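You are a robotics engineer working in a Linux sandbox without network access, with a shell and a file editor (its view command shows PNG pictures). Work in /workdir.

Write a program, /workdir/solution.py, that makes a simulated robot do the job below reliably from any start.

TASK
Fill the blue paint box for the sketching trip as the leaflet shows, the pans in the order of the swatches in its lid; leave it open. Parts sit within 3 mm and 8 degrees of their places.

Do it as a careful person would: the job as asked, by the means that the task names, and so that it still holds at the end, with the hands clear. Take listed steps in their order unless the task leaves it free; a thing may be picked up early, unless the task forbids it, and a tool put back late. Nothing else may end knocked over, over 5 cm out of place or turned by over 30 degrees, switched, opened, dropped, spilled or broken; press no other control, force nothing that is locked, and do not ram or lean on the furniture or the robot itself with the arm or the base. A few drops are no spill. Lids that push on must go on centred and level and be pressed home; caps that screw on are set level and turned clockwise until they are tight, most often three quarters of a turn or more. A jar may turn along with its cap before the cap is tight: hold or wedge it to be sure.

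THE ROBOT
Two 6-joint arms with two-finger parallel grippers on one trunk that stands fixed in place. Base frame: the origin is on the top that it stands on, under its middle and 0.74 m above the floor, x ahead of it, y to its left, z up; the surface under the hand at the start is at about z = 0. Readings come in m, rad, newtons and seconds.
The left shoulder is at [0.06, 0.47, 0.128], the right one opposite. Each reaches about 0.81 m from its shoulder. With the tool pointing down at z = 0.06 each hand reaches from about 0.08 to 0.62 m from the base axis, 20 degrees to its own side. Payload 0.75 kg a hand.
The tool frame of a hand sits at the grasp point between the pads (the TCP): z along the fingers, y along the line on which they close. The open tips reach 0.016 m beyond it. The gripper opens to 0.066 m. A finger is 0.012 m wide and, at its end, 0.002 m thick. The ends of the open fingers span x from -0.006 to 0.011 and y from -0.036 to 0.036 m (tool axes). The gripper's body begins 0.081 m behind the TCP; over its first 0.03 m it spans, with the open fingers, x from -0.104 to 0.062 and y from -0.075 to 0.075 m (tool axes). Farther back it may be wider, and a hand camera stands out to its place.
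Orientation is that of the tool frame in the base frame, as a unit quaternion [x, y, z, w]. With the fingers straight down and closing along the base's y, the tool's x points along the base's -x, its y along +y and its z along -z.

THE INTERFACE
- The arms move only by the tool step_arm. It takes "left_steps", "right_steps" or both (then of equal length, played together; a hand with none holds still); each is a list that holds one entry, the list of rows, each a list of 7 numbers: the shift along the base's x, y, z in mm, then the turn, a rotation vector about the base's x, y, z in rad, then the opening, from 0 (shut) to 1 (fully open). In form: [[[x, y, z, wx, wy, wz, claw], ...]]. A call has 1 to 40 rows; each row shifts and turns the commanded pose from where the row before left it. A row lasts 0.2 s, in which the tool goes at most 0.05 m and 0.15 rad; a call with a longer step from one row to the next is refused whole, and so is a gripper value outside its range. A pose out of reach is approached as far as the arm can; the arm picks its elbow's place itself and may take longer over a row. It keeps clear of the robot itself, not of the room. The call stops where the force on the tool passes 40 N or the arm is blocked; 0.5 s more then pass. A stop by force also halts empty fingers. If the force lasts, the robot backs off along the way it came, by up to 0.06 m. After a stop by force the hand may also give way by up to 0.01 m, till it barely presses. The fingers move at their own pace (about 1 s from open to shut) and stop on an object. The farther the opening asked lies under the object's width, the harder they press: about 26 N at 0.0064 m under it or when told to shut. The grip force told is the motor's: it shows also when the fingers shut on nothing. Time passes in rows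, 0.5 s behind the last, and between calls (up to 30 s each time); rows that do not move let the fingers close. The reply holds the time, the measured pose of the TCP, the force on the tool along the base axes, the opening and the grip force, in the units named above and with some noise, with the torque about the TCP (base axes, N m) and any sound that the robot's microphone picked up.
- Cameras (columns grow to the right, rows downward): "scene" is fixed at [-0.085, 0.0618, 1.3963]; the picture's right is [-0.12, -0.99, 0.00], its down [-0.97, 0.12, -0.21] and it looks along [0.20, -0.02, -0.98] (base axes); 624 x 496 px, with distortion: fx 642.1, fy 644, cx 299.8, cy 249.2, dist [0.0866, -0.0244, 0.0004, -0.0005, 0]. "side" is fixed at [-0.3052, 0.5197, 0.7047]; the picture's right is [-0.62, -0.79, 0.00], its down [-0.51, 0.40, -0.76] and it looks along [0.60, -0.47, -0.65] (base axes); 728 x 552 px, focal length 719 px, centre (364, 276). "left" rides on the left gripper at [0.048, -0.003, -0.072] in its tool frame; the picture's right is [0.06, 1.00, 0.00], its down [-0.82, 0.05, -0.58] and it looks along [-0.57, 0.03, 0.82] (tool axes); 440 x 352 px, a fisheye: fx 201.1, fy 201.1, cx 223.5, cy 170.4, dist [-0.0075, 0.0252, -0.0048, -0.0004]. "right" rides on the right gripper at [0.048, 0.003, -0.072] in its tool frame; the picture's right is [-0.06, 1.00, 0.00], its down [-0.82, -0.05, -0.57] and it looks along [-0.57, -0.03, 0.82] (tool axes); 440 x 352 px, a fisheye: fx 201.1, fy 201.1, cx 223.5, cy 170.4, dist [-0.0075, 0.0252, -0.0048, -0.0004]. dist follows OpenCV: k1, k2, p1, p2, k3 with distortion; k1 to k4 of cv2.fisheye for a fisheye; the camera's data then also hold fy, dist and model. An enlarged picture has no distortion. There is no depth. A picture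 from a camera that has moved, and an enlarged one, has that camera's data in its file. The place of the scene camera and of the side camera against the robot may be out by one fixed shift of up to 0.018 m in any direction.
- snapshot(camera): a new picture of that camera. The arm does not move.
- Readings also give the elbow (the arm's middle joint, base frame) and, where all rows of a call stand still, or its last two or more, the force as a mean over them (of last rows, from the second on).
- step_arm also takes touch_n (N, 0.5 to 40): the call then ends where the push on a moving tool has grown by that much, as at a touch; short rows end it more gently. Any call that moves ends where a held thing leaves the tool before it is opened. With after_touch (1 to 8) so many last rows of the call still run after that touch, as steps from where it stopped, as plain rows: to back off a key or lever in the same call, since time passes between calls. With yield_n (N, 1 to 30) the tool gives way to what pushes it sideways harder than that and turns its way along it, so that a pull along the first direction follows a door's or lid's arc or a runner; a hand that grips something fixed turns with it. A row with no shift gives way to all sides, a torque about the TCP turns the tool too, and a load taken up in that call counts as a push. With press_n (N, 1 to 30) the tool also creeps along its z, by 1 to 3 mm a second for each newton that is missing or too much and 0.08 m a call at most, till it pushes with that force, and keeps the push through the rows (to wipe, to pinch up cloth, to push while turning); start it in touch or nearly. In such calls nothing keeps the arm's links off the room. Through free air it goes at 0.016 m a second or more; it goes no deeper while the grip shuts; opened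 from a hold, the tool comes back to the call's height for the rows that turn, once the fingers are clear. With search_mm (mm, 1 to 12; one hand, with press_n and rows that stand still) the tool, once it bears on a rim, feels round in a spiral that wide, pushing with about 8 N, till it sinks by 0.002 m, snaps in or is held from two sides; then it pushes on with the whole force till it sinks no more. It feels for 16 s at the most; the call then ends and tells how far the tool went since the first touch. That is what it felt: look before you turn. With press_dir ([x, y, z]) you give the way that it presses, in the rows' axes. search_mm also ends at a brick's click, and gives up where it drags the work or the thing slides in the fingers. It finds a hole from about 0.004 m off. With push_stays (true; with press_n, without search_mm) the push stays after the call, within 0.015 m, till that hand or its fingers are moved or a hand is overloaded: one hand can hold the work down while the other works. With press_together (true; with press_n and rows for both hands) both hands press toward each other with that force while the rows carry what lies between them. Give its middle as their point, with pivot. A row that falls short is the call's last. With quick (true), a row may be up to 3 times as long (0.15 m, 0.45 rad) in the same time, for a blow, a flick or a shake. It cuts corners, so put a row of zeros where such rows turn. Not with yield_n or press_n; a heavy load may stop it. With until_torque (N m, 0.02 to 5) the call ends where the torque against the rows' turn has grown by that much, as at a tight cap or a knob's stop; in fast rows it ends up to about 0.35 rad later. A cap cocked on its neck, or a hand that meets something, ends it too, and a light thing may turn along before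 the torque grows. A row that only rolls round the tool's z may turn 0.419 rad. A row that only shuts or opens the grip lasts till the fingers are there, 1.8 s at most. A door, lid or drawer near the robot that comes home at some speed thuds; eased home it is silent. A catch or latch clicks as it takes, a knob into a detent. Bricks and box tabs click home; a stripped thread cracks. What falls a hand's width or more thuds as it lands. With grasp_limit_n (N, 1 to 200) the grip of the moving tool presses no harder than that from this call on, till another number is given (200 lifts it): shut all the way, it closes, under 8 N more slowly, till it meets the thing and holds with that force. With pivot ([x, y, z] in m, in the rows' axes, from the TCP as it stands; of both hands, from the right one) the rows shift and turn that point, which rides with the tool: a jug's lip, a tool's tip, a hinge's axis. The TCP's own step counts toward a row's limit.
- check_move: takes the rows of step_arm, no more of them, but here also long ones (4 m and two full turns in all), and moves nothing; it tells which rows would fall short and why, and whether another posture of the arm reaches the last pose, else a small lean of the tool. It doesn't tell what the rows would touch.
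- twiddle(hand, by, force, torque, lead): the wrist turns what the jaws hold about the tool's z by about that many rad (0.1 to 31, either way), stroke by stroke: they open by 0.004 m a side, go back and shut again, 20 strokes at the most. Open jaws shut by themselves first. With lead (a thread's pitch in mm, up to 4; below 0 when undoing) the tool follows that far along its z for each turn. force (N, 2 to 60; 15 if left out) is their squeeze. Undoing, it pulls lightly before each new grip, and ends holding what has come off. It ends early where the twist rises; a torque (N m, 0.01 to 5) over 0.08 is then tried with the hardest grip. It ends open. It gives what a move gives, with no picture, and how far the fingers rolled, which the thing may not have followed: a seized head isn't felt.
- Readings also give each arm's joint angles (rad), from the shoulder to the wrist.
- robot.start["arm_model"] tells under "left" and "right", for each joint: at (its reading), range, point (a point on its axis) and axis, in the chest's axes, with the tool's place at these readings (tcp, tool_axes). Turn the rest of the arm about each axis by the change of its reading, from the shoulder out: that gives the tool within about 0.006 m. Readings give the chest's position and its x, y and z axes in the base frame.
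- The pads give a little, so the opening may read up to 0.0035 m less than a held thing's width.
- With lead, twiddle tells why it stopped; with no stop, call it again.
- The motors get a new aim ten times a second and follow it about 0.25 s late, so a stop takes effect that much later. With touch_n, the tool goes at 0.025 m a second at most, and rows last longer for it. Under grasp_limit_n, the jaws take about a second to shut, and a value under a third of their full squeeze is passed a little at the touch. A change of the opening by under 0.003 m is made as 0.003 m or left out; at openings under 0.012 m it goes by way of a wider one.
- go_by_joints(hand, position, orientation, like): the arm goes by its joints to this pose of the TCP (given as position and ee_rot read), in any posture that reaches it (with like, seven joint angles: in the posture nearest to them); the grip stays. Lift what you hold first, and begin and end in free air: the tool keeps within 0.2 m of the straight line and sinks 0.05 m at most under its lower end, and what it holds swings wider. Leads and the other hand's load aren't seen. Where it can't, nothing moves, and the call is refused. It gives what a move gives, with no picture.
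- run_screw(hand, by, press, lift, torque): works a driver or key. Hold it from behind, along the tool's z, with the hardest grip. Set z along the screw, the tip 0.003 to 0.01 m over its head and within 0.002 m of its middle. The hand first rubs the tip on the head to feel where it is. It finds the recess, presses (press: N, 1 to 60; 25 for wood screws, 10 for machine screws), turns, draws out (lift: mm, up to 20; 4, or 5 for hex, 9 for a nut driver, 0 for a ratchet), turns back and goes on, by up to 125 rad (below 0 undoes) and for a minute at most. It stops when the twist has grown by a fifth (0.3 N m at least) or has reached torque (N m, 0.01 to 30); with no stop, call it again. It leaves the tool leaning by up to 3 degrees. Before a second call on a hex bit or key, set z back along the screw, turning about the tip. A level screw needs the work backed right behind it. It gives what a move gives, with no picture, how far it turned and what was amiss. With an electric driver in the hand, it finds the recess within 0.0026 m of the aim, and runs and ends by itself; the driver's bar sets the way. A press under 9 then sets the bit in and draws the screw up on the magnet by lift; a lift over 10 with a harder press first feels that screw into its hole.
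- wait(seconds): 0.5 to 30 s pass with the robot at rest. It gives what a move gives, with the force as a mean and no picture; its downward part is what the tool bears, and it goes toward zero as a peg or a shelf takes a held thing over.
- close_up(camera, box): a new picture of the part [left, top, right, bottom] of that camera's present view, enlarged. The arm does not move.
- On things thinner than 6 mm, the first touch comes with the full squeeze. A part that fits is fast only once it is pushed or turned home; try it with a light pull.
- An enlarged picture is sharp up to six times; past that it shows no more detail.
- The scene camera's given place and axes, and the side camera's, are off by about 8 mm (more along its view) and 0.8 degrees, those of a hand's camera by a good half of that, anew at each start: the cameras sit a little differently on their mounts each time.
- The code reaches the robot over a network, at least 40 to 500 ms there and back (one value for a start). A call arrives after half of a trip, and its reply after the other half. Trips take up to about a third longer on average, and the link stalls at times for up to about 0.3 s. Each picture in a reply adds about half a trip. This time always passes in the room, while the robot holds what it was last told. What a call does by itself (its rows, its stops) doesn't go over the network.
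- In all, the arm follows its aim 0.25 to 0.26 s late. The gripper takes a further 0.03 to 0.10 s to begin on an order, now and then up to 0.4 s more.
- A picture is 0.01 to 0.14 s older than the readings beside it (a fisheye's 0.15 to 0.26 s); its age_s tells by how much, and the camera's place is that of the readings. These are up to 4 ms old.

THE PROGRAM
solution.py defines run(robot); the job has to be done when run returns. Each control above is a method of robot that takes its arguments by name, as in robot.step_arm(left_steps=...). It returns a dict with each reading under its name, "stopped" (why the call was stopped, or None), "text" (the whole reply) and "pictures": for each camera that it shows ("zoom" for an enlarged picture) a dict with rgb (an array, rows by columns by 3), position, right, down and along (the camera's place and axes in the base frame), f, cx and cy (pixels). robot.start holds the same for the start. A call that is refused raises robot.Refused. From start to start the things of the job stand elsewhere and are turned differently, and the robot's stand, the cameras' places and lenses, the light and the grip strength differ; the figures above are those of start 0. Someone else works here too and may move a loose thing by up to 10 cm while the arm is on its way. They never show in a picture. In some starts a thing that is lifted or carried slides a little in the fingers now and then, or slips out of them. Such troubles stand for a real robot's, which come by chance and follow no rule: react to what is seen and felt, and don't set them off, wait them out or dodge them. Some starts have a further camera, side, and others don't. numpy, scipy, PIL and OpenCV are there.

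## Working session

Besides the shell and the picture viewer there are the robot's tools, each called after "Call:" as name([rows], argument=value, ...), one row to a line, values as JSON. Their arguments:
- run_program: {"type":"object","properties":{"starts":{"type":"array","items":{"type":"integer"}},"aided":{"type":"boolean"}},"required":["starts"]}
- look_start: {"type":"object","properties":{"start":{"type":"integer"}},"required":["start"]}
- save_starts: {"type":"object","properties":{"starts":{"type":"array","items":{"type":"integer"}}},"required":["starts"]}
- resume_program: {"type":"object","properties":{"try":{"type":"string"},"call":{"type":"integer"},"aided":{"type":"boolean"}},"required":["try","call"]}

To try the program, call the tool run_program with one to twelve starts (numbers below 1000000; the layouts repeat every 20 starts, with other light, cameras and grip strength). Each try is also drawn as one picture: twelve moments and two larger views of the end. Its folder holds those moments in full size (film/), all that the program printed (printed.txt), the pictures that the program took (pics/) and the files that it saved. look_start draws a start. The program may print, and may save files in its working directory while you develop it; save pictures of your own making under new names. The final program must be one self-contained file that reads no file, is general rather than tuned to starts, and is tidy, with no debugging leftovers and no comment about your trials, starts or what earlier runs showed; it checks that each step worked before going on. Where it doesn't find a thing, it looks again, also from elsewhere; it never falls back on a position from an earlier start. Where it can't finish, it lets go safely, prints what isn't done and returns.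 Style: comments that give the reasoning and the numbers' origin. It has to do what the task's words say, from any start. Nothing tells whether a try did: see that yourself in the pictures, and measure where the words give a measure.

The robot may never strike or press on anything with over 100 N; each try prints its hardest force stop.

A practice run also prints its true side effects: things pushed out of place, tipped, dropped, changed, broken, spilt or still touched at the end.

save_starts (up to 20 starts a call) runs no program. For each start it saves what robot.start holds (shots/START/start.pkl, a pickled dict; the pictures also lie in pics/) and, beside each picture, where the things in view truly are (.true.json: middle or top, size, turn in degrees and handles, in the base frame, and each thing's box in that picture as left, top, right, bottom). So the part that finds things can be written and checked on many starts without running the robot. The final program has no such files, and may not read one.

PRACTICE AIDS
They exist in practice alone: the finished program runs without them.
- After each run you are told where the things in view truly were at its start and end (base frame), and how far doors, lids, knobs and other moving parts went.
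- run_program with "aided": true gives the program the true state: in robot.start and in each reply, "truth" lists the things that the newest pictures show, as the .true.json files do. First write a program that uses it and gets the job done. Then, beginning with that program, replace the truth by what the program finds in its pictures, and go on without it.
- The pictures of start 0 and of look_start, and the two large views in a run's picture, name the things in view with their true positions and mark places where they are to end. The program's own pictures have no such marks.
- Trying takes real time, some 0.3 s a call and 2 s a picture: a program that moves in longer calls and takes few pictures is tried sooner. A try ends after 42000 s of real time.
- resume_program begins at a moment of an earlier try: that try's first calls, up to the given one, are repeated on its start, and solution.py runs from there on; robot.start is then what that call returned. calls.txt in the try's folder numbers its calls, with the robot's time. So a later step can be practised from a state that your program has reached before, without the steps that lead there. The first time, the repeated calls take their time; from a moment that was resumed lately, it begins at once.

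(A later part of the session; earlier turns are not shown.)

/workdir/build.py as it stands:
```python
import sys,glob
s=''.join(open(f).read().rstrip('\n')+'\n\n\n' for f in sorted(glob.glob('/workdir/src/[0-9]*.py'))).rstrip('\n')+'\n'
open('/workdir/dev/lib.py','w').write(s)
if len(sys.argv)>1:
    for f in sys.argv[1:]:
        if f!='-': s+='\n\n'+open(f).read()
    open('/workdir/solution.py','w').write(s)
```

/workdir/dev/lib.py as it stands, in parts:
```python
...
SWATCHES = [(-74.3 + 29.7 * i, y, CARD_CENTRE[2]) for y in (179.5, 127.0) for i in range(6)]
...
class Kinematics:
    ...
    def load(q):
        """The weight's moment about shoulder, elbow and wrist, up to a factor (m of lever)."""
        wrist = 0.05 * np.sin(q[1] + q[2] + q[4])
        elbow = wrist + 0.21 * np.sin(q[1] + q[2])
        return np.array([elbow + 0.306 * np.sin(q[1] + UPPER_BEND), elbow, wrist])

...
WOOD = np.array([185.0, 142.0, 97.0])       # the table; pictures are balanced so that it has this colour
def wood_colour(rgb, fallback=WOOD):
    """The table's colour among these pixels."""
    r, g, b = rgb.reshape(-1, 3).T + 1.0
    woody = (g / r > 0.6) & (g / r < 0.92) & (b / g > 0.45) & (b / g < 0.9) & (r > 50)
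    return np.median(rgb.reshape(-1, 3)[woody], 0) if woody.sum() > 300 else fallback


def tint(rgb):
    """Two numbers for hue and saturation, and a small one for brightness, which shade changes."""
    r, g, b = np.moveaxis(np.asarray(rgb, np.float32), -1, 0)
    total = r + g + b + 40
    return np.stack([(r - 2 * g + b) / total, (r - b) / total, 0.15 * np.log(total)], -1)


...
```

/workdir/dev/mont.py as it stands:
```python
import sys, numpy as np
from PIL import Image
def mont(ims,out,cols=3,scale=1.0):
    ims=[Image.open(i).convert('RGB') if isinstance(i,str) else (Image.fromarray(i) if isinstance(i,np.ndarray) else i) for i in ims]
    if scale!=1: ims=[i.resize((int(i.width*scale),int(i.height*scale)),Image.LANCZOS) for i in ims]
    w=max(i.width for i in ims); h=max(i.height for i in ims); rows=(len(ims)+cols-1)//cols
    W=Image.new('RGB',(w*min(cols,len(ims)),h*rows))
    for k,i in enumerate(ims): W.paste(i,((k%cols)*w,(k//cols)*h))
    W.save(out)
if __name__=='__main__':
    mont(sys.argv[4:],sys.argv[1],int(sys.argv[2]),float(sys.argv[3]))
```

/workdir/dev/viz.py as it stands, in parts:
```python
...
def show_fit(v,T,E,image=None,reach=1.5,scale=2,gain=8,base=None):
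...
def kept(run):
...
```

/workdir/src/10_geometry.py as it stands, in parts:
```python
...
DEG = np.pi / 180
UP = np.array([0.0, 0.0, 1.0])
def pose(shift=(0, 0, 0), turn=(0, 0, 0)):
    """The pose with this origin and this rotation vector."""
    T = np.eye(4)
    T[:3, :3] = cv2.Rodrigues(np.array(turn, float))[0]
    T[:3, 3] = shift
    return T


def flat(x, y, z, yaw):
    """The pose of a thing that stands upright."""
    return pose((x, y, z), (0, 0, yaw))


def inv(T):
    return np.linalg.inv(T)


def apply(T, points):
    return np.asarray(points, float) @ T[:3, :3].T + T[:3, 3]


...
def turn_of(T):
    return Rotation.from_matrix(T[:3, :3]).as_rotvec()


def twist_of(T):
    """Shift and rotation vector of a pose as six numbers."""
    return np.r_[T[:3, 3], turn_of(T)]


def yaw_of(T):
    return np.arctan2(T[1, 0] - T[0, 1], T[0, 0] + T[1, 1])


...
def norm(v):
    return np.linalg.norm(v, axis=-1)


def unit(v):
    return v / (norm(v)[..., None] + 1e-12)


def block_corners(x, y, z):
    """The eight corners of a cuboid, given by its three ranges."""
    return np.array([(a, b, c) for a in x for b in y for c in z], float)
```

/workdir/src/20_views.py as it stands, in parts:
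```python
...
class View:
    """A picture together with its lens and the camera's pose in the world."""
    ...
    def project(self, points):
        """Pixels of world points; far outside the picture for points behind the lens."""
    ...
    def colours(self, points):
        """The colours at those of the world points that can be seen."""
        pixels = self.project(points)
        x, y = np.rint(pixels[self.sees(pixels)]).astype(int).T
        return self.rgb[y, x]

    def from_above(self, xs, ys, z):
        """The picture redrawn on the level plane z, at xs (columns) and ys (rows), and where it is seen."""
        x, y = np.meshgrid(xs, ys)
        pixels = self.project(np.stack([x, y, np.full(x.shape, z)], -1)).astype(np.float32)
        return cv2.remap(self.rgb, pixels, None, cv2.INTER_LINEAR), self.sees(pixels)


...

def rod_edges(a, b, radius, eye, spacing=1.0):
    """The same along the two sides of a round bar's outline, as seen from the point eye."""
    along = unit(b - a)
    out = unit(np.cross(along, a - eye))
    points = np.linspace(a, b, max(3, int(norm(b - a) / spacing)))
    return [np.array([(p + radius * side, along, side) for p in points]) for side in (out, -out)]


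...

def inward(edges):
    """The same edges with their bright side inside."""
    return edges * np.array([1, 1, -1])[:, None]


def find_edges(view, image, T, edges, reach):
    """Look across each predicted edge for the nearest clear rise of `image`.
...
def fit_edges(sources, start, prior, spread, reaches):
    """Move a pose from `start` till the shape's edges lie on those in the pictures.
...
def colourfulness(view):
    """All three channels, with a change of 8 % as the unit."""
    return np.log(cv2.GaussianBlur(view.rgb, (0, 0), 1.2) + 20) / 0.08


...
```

View /workdir/dev/m.png

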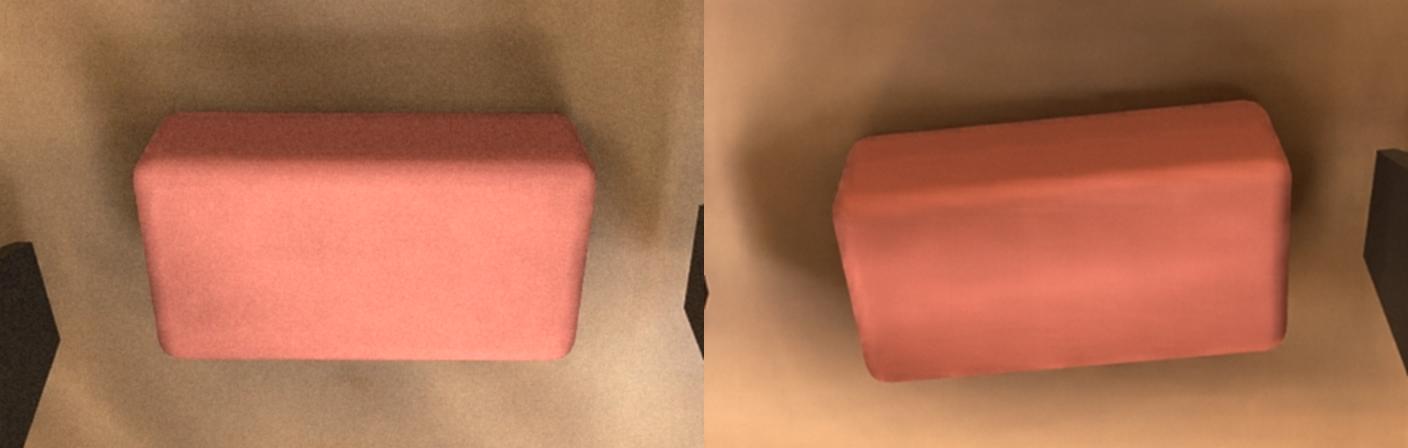

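```bash
cd /workdir/dev; cat > t24.py <<'E'
from viz import *
np.set_printoptions(precision=2,suppress=True,linewidth=200)
def eye_of(v,T): return apply(inv(T),v.camera[:3,3])
ims=[]
for run in('009_start1','009_start3'):
  K=kept(run)
  for name in('pen','brush'):
    ks=[k for k in K if k['name']==name]; T=ks[0]['T']
    E=lambda v,T: np.vstack(rod_edges(np.array([-60,0,5.]),np.array([60,0,5.]),5,eye_of(v,T)))
    src=[(k['view'],colourfulness(k['view']),E) for k in ks]
    fs=[fit_edges(src,T@pose((0,y,z)),T,[.01,5,8,1e-4,.02,.05],(8,5,3,2)) for y in(-2,0,2) for z in(-6,-3,0,3,6)]
    f=max(fs,key=lambda f:f.count); print(run,name,f.share,f.count,f.pose[:3,3],turn_of(inv(T)@f.pose)*57)
    if name=='pen':
      for z in(14,17,20):
        row=[]
        for k in ks:
            v=k['view']; c=v.camera; v.camera=inv(flat(*f.pose[:2,3],0,yaw_of(f.pose)))@c
            row.append(v.from_above(np.arange(-75,75,.35),np.arange(70,-70,-.35),z)[0]); v.camera=c
        a,b=[r.mean(2)/r.mean()*110 for r in row]
        ims.append(np.clip(np.dstack([a,b,b]),0,255).astype(np.uint8))
mont(ims,'m.png',3)
E
python3 t24.py
```

```text
009_start1 pen 0.6055045871559633 198 [131.83 -94.08   8.02] [-0.   -1.73 -0.25]
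009_start1 brush 0.6894409937888198 222 [174.45 -83.06   9.7 ] [-0.   -0.5  -0.34]
009_start3 pen 0.6277372262773723 258 [ 308.47 -169.26    8.44] [-0.   -0.97 -1.28]
009_start3 brush 0.6337349397590362 263 [ 348.27 -160.36   -2.07] [ 0.   -5.06  0.4 ]
```

View /workdir/dev/m.png

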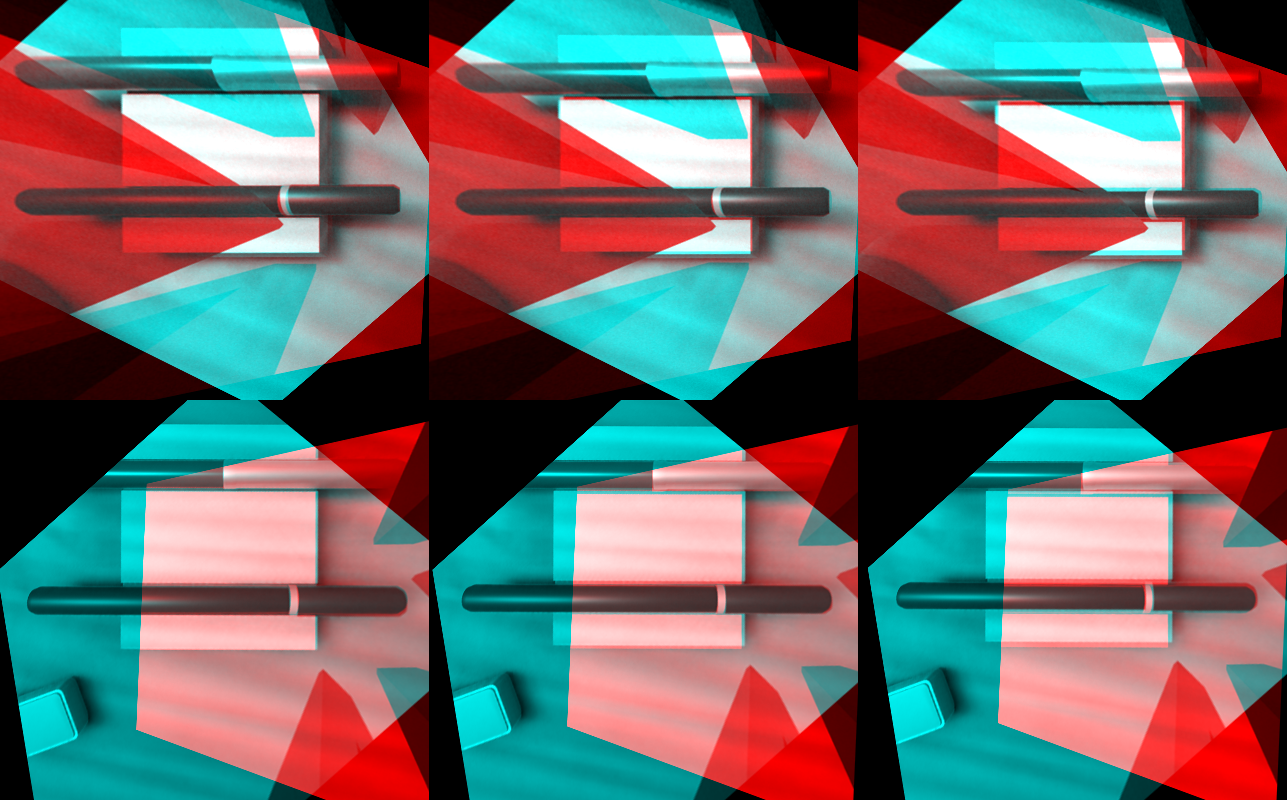

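```bash
cd /workdir
python3 - <<'E'
p='/workdir/src/20_views.py'; s=open(p).read()
a=s.index('def rod_edges'); b=s.index('def inward')
s=s[:a]+'''def block_creases(size, top, radius, inset):
    """Samples along the edges of a rounded cuboid's core: point, direction and the normals of both faces."""
    core, rows = np.array(size) / 2 - radius, []
    for axis in np.flatnonzero(core > inset):
        along, a, b = np.roll(np.eye(3), -axis, 0)
        for s in np.linspace(-1, 1, int(2 * core[axis])) * (core[axis] - inset):
            rows += [[UP * (top - size[2] / 2) + s * along + (i * a + j * b) * core, along, i * a, j * b]
                     for i in (-1, 1) for j in (-1, 1)]
    return np.array(rows)


def outline(creases, radius, eye):
    """The edge samples of those creases, rounded with this radius, that bound the body as seen from eye."""
    point, along, a, b = np.moveaxis(creases, 1, 0)
    out = unit(np.cross(along, point - eye))
    out *= np.sign((out * (a + b)).sum(1))[:, None]
    return np.stack([point + radius * out, along, out], 1)[((out * a).sum(1) > 0) & ((out * b).sum(1) > 0)]


'''+s[b:]
open(p,'w').write(s)
E
python3 build.py; cd dev; cat > t24.py <<'E'
from viz import *
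np.set_printoptions(precision=2,suppress=True,linewidth=200)
def eye_of(v,T): return apply(inv(T),v.camera[:3,3])
X,Y=np.eye(3)[:2]
def model(L,r,c,marks,eye,full=False):
    a=np.arange(36)*10*DEG; out=np.c_[0*a,np.cos(a),np.sin(a)]; tan=np.cross(X,out); ax=UP*5
    sides=np.array([[ax+s*X,X,y*Y,y*Y] for s in np.linspace(-1,1,60)*(60) for y in(-1,1)])
    ends=np.vstack([np.stack([ax+e*(L/2-c)*X+(r-c)*out,tan,out,e*X+0*out],1) for e in(-1,1)])
    rings=np.vstack([np.stack([ax+m*X+r*out,tan,X+0*out],1) for m in marks])
    vis=(unit(rings[:,0]*(0,1,1)-ax)*unit((eye-rings[:,0])*(0,1,1))).sum(1)>.45
    return np.vstack([outline(sides,r,eye),outline(ends,c,eye),rings[vis]])
ims=[]; objs=[]
P=np.array([130,5,1.5,24.3,27.7,2.4])
mk=lambda p,name:(p[0],p[1],p[2],p[3:5] if name=='pen' else p[5:])
def feat(v,name):
    return colourfulness(v)
for run in('009_start1','009_start3'):
  K=kept(run)
  for name in('pen','brush'):
    ks=[k for k in K if k['name']==name]; T=ks[0]['T'].copy(); T[2,3]=8
    E=lambda v,T: model(*mk(P,name),eye_of(v,T))
    src=[(k['view'],feat(k['view'],name),E) for k in ks]
    fs=[fit_edges(src,T@pose((x,y,0)),T,[5,5,1.5,1e-4,.002,.05],(8,5,3,2)) for y in(-2,0,2) for x in(-4,-2,0,2,4)]
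    f=max(fs,key=lambda f:f.count); print(run,name,f.share,f.count,twist_of(inv(T)@f.pose)); objs.append([name,ks,f.pose])
for reach in(6,4,3):
    data=[]
    for name,ks,T in objs:
        for k in ks:
            v=k['view']; e=eye_of(v,T); E=model(*mk(P,name),e); p,F,A,W,n=find_edges(v,feat(v,name),T,E,reach); data.append((p,F,A,e))
    def res(z):
        r=[(z[:6]-[130,5,1.5,24.3,27.7,2.4])/[3,1,.2,3,3,3]]; it=iter(data)
        for (name,ks,T),x in zip(objs,z[6:].reshape(-1,4)):
            for k in ks:
                p,F,A,e=next(it); E=model(*mk(z[:6],name),e)[:,0]; q=E[np.argmin(norm(E[None]-p[:,None]),1)]
                r.append(((k['view'].project(apply(T@flat(*x),q))-F)*A).sum(1))
        return np.concatenate(r)
    s=least_squares(res,np.r_[P,np.zeros(16)],loss='cauchy',f_scale=.7,max_nfev=15); P=s.x[:6]
    for o,x in zip(objs,s.x[6:].reshape(-1,4)): o[2]=o[2]@flat(*x)
    print(P,np.median(abs(s.fun)),[round(o[2][2,3],1) for o in objs])
for name,ks,T in objs:
    for k in ks: ims.append(show_fit(k['view'],T,model(*mk(P,name),eye_of(k['view'],T)),feat(k['view'],name),4,1,3))
mont(ims,'m.png',4)
E
python3 t24.py
```

```text
009_start1 pen 0.5811320754716981 154 [-0.44  1.13 -0.01 -0.   -0.   -0.  ]
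009_start1 brush 0.6355555555555555 143 [-2.16  0.51  1.47  0.   -0.   -0.  ]
009_start3 pen 0.5469255663430421 169 [ 1.14  1.6  -0.3   0.    0.   -0.02]
009_start3 brush 0.5878136200716846 164 [ 2.35  1.29  0.   -0.   -0.   -0.02]
[129.04   4.92   2.13  24.46  27.44   2.16] 0.5272083944341877 [np.float64(9.1), np.float64(9.7), np.float64(8.7), np.float64(9.3)]
[128.49   4.82   2.04  24.35  27.29   2.11] 0.5287357386848246 [np.float64(9.6), np.float64(10.1), np.float64(9.3), np.float64(9.8)]
[128.26   4.79   1.93  24.29  27.23   2.09] 0.5378104671612598 [np.float64(9.8), np.float64(10.2), np.float64(9.5), np.float64(10.0)]
```

View /workdir/dev/m.png

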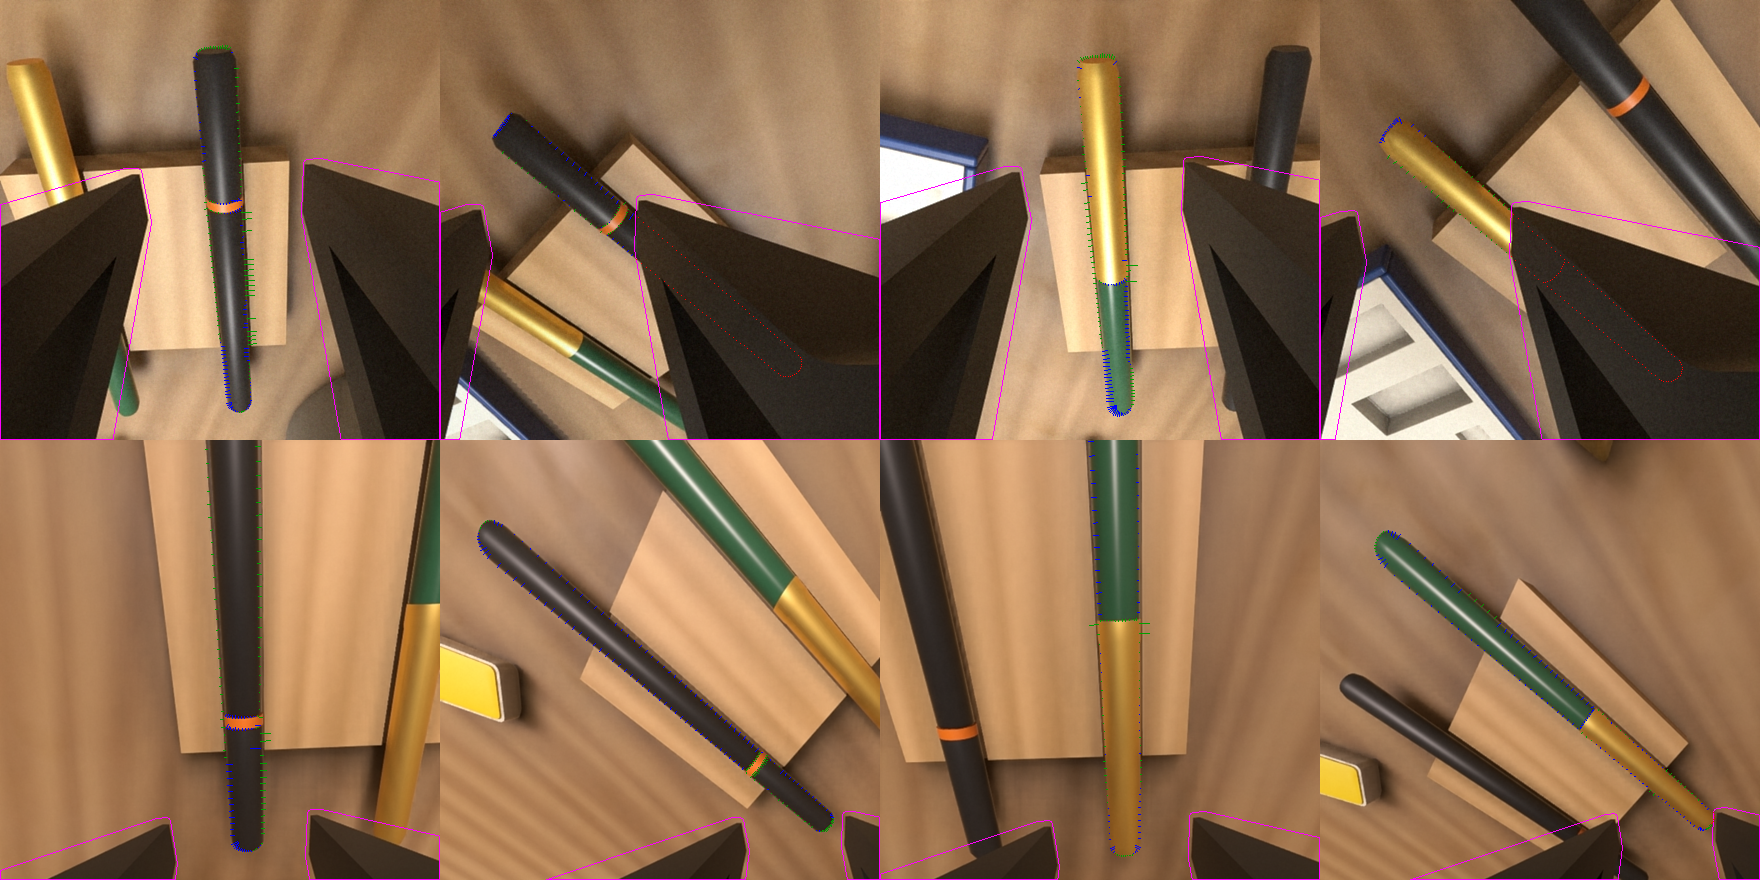

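```bash
cd /workdir/dev; cat t9.py | head -30; cat t14.py; ls ../runs; python3 - <<'E'
import json,glob
print(glob.glob('../shots/0/*'),glob.glob('../shots/0/pics/*'))
print(open(glob.glob('../shots/0/**/*scene*.true.json',recursive=True)[0]).read()[:700])
E
```

```text
from viz import *
import pickle
O=pickle.load(open('t2.pkl','rb')); rows=[]; M={}
for s in (1,2,3,6,8,11,14,15,17,18,19):
    L=pickle.load(open(f'../runs/008_start{s}/log.pkl','rb'))['log']
    z=View(L[1]['pic']); box=O[s,'left'][3]
    f=rough_box(z,box,[20,20,25,.015,.015,.05],(12,6)); cam=box@inv(f.pose)@z.camera
    xs=np.arange(-80,640,.75); ys=np.arange(-560,580,.75); ov=View(L[0]['pic'],cam); m,_=ov.from_above(xs,ys,12); m0=m.copy(); g=[]
    for e in L:
        if e['tag']=='tile':
            im,ok=View(e['pic'],cam).from_above(xs,ys,12); g.append(round(im[ok].mean()/m0[ok].mean(),2)); m[ok]=im[ok]
    b=L[0]['truth'][0]; X=box@inv(flat(b['centre'][0]*1e3,b['centre'][1]*1e3,16,b['yaw']*DEG)); row=[]
    for t in L[0]['truth'][1:]:
        p=apply(X,np.array(t['centre'])*1e3); row.append(cv2.getRectSubPix(m,(72,72),((p[0]+80)/.75,(p[1]+560)/.75)))
    sw=np.array([np.median(z.__class__(L[1]['pic'],cam).colours(apply(box,np.array(c)+np.random.uniform(-5,5,(50,3))*[1,1,0])),0) for c in SWATCHES])
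    row=[r.copy() for r in row]+[row[0]*0]*(15-len(row))
    for r,c in zip(row,sw): r[:12,:12]=c
    rows.append(np.hstack(row)); M[s]=(cam,box,X); print(s,g)
    if s in(6,17): cv2.imwrite(f'mos{s}.png',cv2.resize(m[::-1,::-1,::-1].transpose(1,0,2)[:,::1],None,fx=.6,fy=.6,interpolation=cv2.INTER_AREA))
pickle.dump(M,open('t9.pkl','wb'))
mont([np.vstack(rows).clip(0,255).astype(np.uint8)],'m.png',1,1.3)
from viz import *
import pickle
M=pickle.load(open('t9.pkl','rb'))
def ledges(w,lean):
    up=np.array([0,np.sin(lean),np.cos(lean)]); X=np.array([1.,0,0])
    foot=[[s*X,X,up] for s in np.linspace(-w/2+5,w/2-5,80)]
    sides=[[sg*w/2*X+t*up,up,-sg*X] for sg in(-1,1) for t in np.linspace(5,180,30)]
    return np.array(foot+sides)
ims=[]
for s in M:
    L=pickle.load(open(f'../runs/008_start{s}/log.pkl','rb'))['log']; cam,box,X=M[s]; v=View(L[0]['pic'],cam)
    g=box@pose((0,250,-16)); rgb=cv2.GaussianBlur(v.rgb,(0,0),.7); wood=wood_colour(v.from_above(np.arange(50,500,5.),np.arange(-400,400,5.),0)[0]); rgb=rgb*WOOD/wood
    im=np.clip((rgb[...,2]+10)/(rgb[...,0]+10),.55,.8)/.1
    v.hide(apply(box,block_corners((-110,110),(-75,228),(-16,2))),2)
    best=(0,)
    for w in(400,410,420,430):
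        for lean in(10,15,20,25,30):
            f=fit_edges([(v,im,ledges(w,lean*DEG))],g,g,[40,40,.1,1e-3,1e-3,.2],(30,30,15,8,4,2))
            if f.count>best[0]: best=(f.count,w,lean,f)
    print(s,best[:3],round(best[3].share,2),(twist_of(inv(box)@best[3].pose)*[1,1,1,57,57,57]).round(0)[[0,1,5]])
    ims.append(show_fit(v,best[3].pose,ledges(best[1],best[2]*DEG),im,2,scale=1,gain=1))
mont(ims[:6],'m.png',3)
002_start0
003_start0
004_start0
005_start0
006_start0
007_start0
008_start1
008_start11
008_start13
008_start14
008_start15
008_start17
008_start18
008_start19
008_start2
008_start3
008_start6
008_start8
009_start1
009_start3
010_start1
010_start3
010_start8
011_start1
012_start1
012_start3
['../shots/0/start.pkl', '../shots/0/pics'] ['../shots/0/pics/000_scene.png', '../shots/0/pics/000_left.json', '../shots/0/pics/000_left.png', '../shots/0/pics/000_side.true.json', '../shots/0/pics/000_scene.json', '../shots/0/pics/000_scene.true.json', '../shots/0/pics/000_right.true.json', '../shots/0/pics/000_right.png', '../shots/0/pics/000_left.true.json', '../shots/0/pics/000_side.json', '../shots/0/pics/000_right.json', '../shots/0/pics/000_side.png']
{"time_s": 0.0, "things": [{"name": "blue paint box", "centre": [0.314, -0.035, 0.008], "size": [0.22, 0.15, 0.016], "yaw": -89.0, "tilt": 0, "foot_top_z": [0.0, 0.017], "box": [270, 168, 376, 246]}, {"name": "large yellow paint pan", "centre": [0.189, 0.063, 0.006], "size": [0.019, 0.03, 0.012], "yaw": 73.0, "tilt": 0, "foot_top_z": [0.0, 0.012], "box": [279, 259, 290, 274]}, {"name": "large orange paint pan", "centre": [0.147, 0.331, 0.006], "size": [0.019, 0.03, 0.012], "yaw": 47.0, "tilt": 0, "foot_top_z": [0.0, 0.012], "box": [156, 291, 172, 307]}, {"name": "large red paint pan", "centre": [0.251, 0.278, 0.006], "size":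 [0.019, 0.03, 0.012], "yaw": 68.0, "tilt": 0, "foot_top_z": [0.0, 0
```

```bash
cd /workdir/dev; cat > t25.py <<'E'
from viz import *
import pickle,json,glob
np.set_printoptions(precision=2,suppress=True,linewidth=220)
M=pickle.load(open('t9.pkl','rb')); PC=[];SC=[]
for s in M:
    L=pickle.load(open(f'../runs/008_start{s}/log.pkl','rb'))['log']; cam,box,X=M[s]
    z=View(L[1]['pic'],cam); w=wood_colour(z.rgb)
    patch=block_corners(np.linspace(-4,4,5),np.linspace(-4,4,5),(0,))
    SC.append([np.median(z.colours(apply(box,c+patch)),0)*WOOD/w for c in np.array(SWATCHES)])
    row=[]
    for t in L[0]['truth'][1:13]:
        p=apply(X,np.array(t['centre'])*1e3+[0,0,6]); best=None
        for e in L:
            if e['tag']=='tile':
                v=View(e['pic'],cam); c=v.colours(p+patch)
                if len(c)==25: best=np.median(c,0)*WOOD/wood_colour(v.rgb)
        row.append(best if best is not None and 'pan' in t['name'] else np.zeros(3))
    PC.append(row)
PC=np.array(PC);SC=np.array(SC); pickle.dump((PC,SC),open('t25.pkl','wb'))
im=np.stack([SC,PC],1).reshape(-1,12,3); mont([cv2.resize(im.clip(0,255).astype(np.uint8),None,fx=60,fy=22,interpolation=cv2.INTER_NEAREST)],'m.png')
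print(np.median(SC,0).round().astype(int).tolist()); print(np.median(PC,0).round().astype(int).tolist())
for s,P,S in zip(M,PC,SC):
    C=norm(tint(S)[:,None]-tint(P)[None]); print(s,linear_sum_assignment(C**2)[1], 'dist',np.diag(C), 'margin',min(C[i,j]**2+C[j,i]**2-C[i,i]**2-C[j,j]**2 for i in range(12) for j in range(i)).round(3))
E
python3 t25.py
```

```text
[[263, 208, 10], [262, 129, 24], [225, 34, 21], [257, 113, 133], [126, 57, 132], [47, 78, 149], [47, 164, 140], [77, 161, 40], [244, 182, 88], [141, 77, 38], [152, 141, 120], [48, 39, 30]]
[[266, 241, 103], [262, 159, 85], [246, 89, 79], [262, 153, 182], [149, 91, 164], [81, 105, 189], [90, 182, 169], [103, 182, 78], [257, 211, 127], [154, 97, 73], [175, 165, 153], [91, 86, 77]]
1 [ 0  1  2  3  4  5  6  7  8  9 10 11] dist [0.18 0.16 0.24 0.09 0.1  0.12 0.13 0.19 0.06 0.08 0.04 0.09] margin 0.032
2 [ 0  1  2  3  4  5  6  7  8  9 10 11] dist [0.31 0.18 0.36 0.15 0.07 0.1  0.17 0.33 0.1  0.15 0.04 0.12] margin 0.032
3 [ 0  1  2  3  4  5  6  7  8  9 10 11] dist [0.18 0.17 0.32 0.08 0.1  0.08 0.11 0.15 0.08 0.1  0.04 0.12] margin 0.024
6 [ 0  1  2  3  4  5  6  7  8  9 10 11] dist [0.18 0.22 0.29 0.12 0.16 0.14 0.16 0.18 0.07 0.16 0.04 0.14] margin 0.027
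8 [ 0  1  2  3  4  5  6  7  8  9 10 11] dist [0.3  0.26 0.38 0.15 0.15 0.11 0.2  0.29 0.09 0.13 0.05 0.12] margin 0.028
11 [ 0  1  2  3  4  5  6  7  8  9 10 11] dist [0.23 0.21 0.23 0.11 0.12 0.08 0.16 0.15 0.07 0.09 0.04 0.08] margin 0.037
14 [ 0  1  2  3  4  5  6  7  8  9 10 11] dist [0.28 0.27 0.24 0.15 0.12 0.12 0.19 0.2  0.11 0.14 0.05 0.1 ] margin 0.033
15 [ 0  1  2  3  4  5  6  7  8  9 10 11] dist [0.07 0.18 0.2  0.11 0.11 0.07 0.14 0.22 0.1  0.08 0.05 0.1 ] margin 0.021
17 [ 0  1  2  3  4  5  6  7  8  9 10 11] dist [0.3  0.25 0.41 0.19 0.11 0.14 0.15 0.25 0.11 0.13 0.04 0.12] margin 0.028
18 [ 0  1  2  3  4  5  6  7  8  9 10 11] dist [0.29 0.16 0.37 0.14 0.13 0.08 0.15 0.24 0.07 0.16 0.04 0.08] margin 0.034
19 [ 0  1  2  3  4  5  6  7  8  9 10 11] dist [0.26 0.19 0.39 0.15 0.1  0.07 0.2  0.27 0.08 0.15 0.05 0.12] margin 0.023
```

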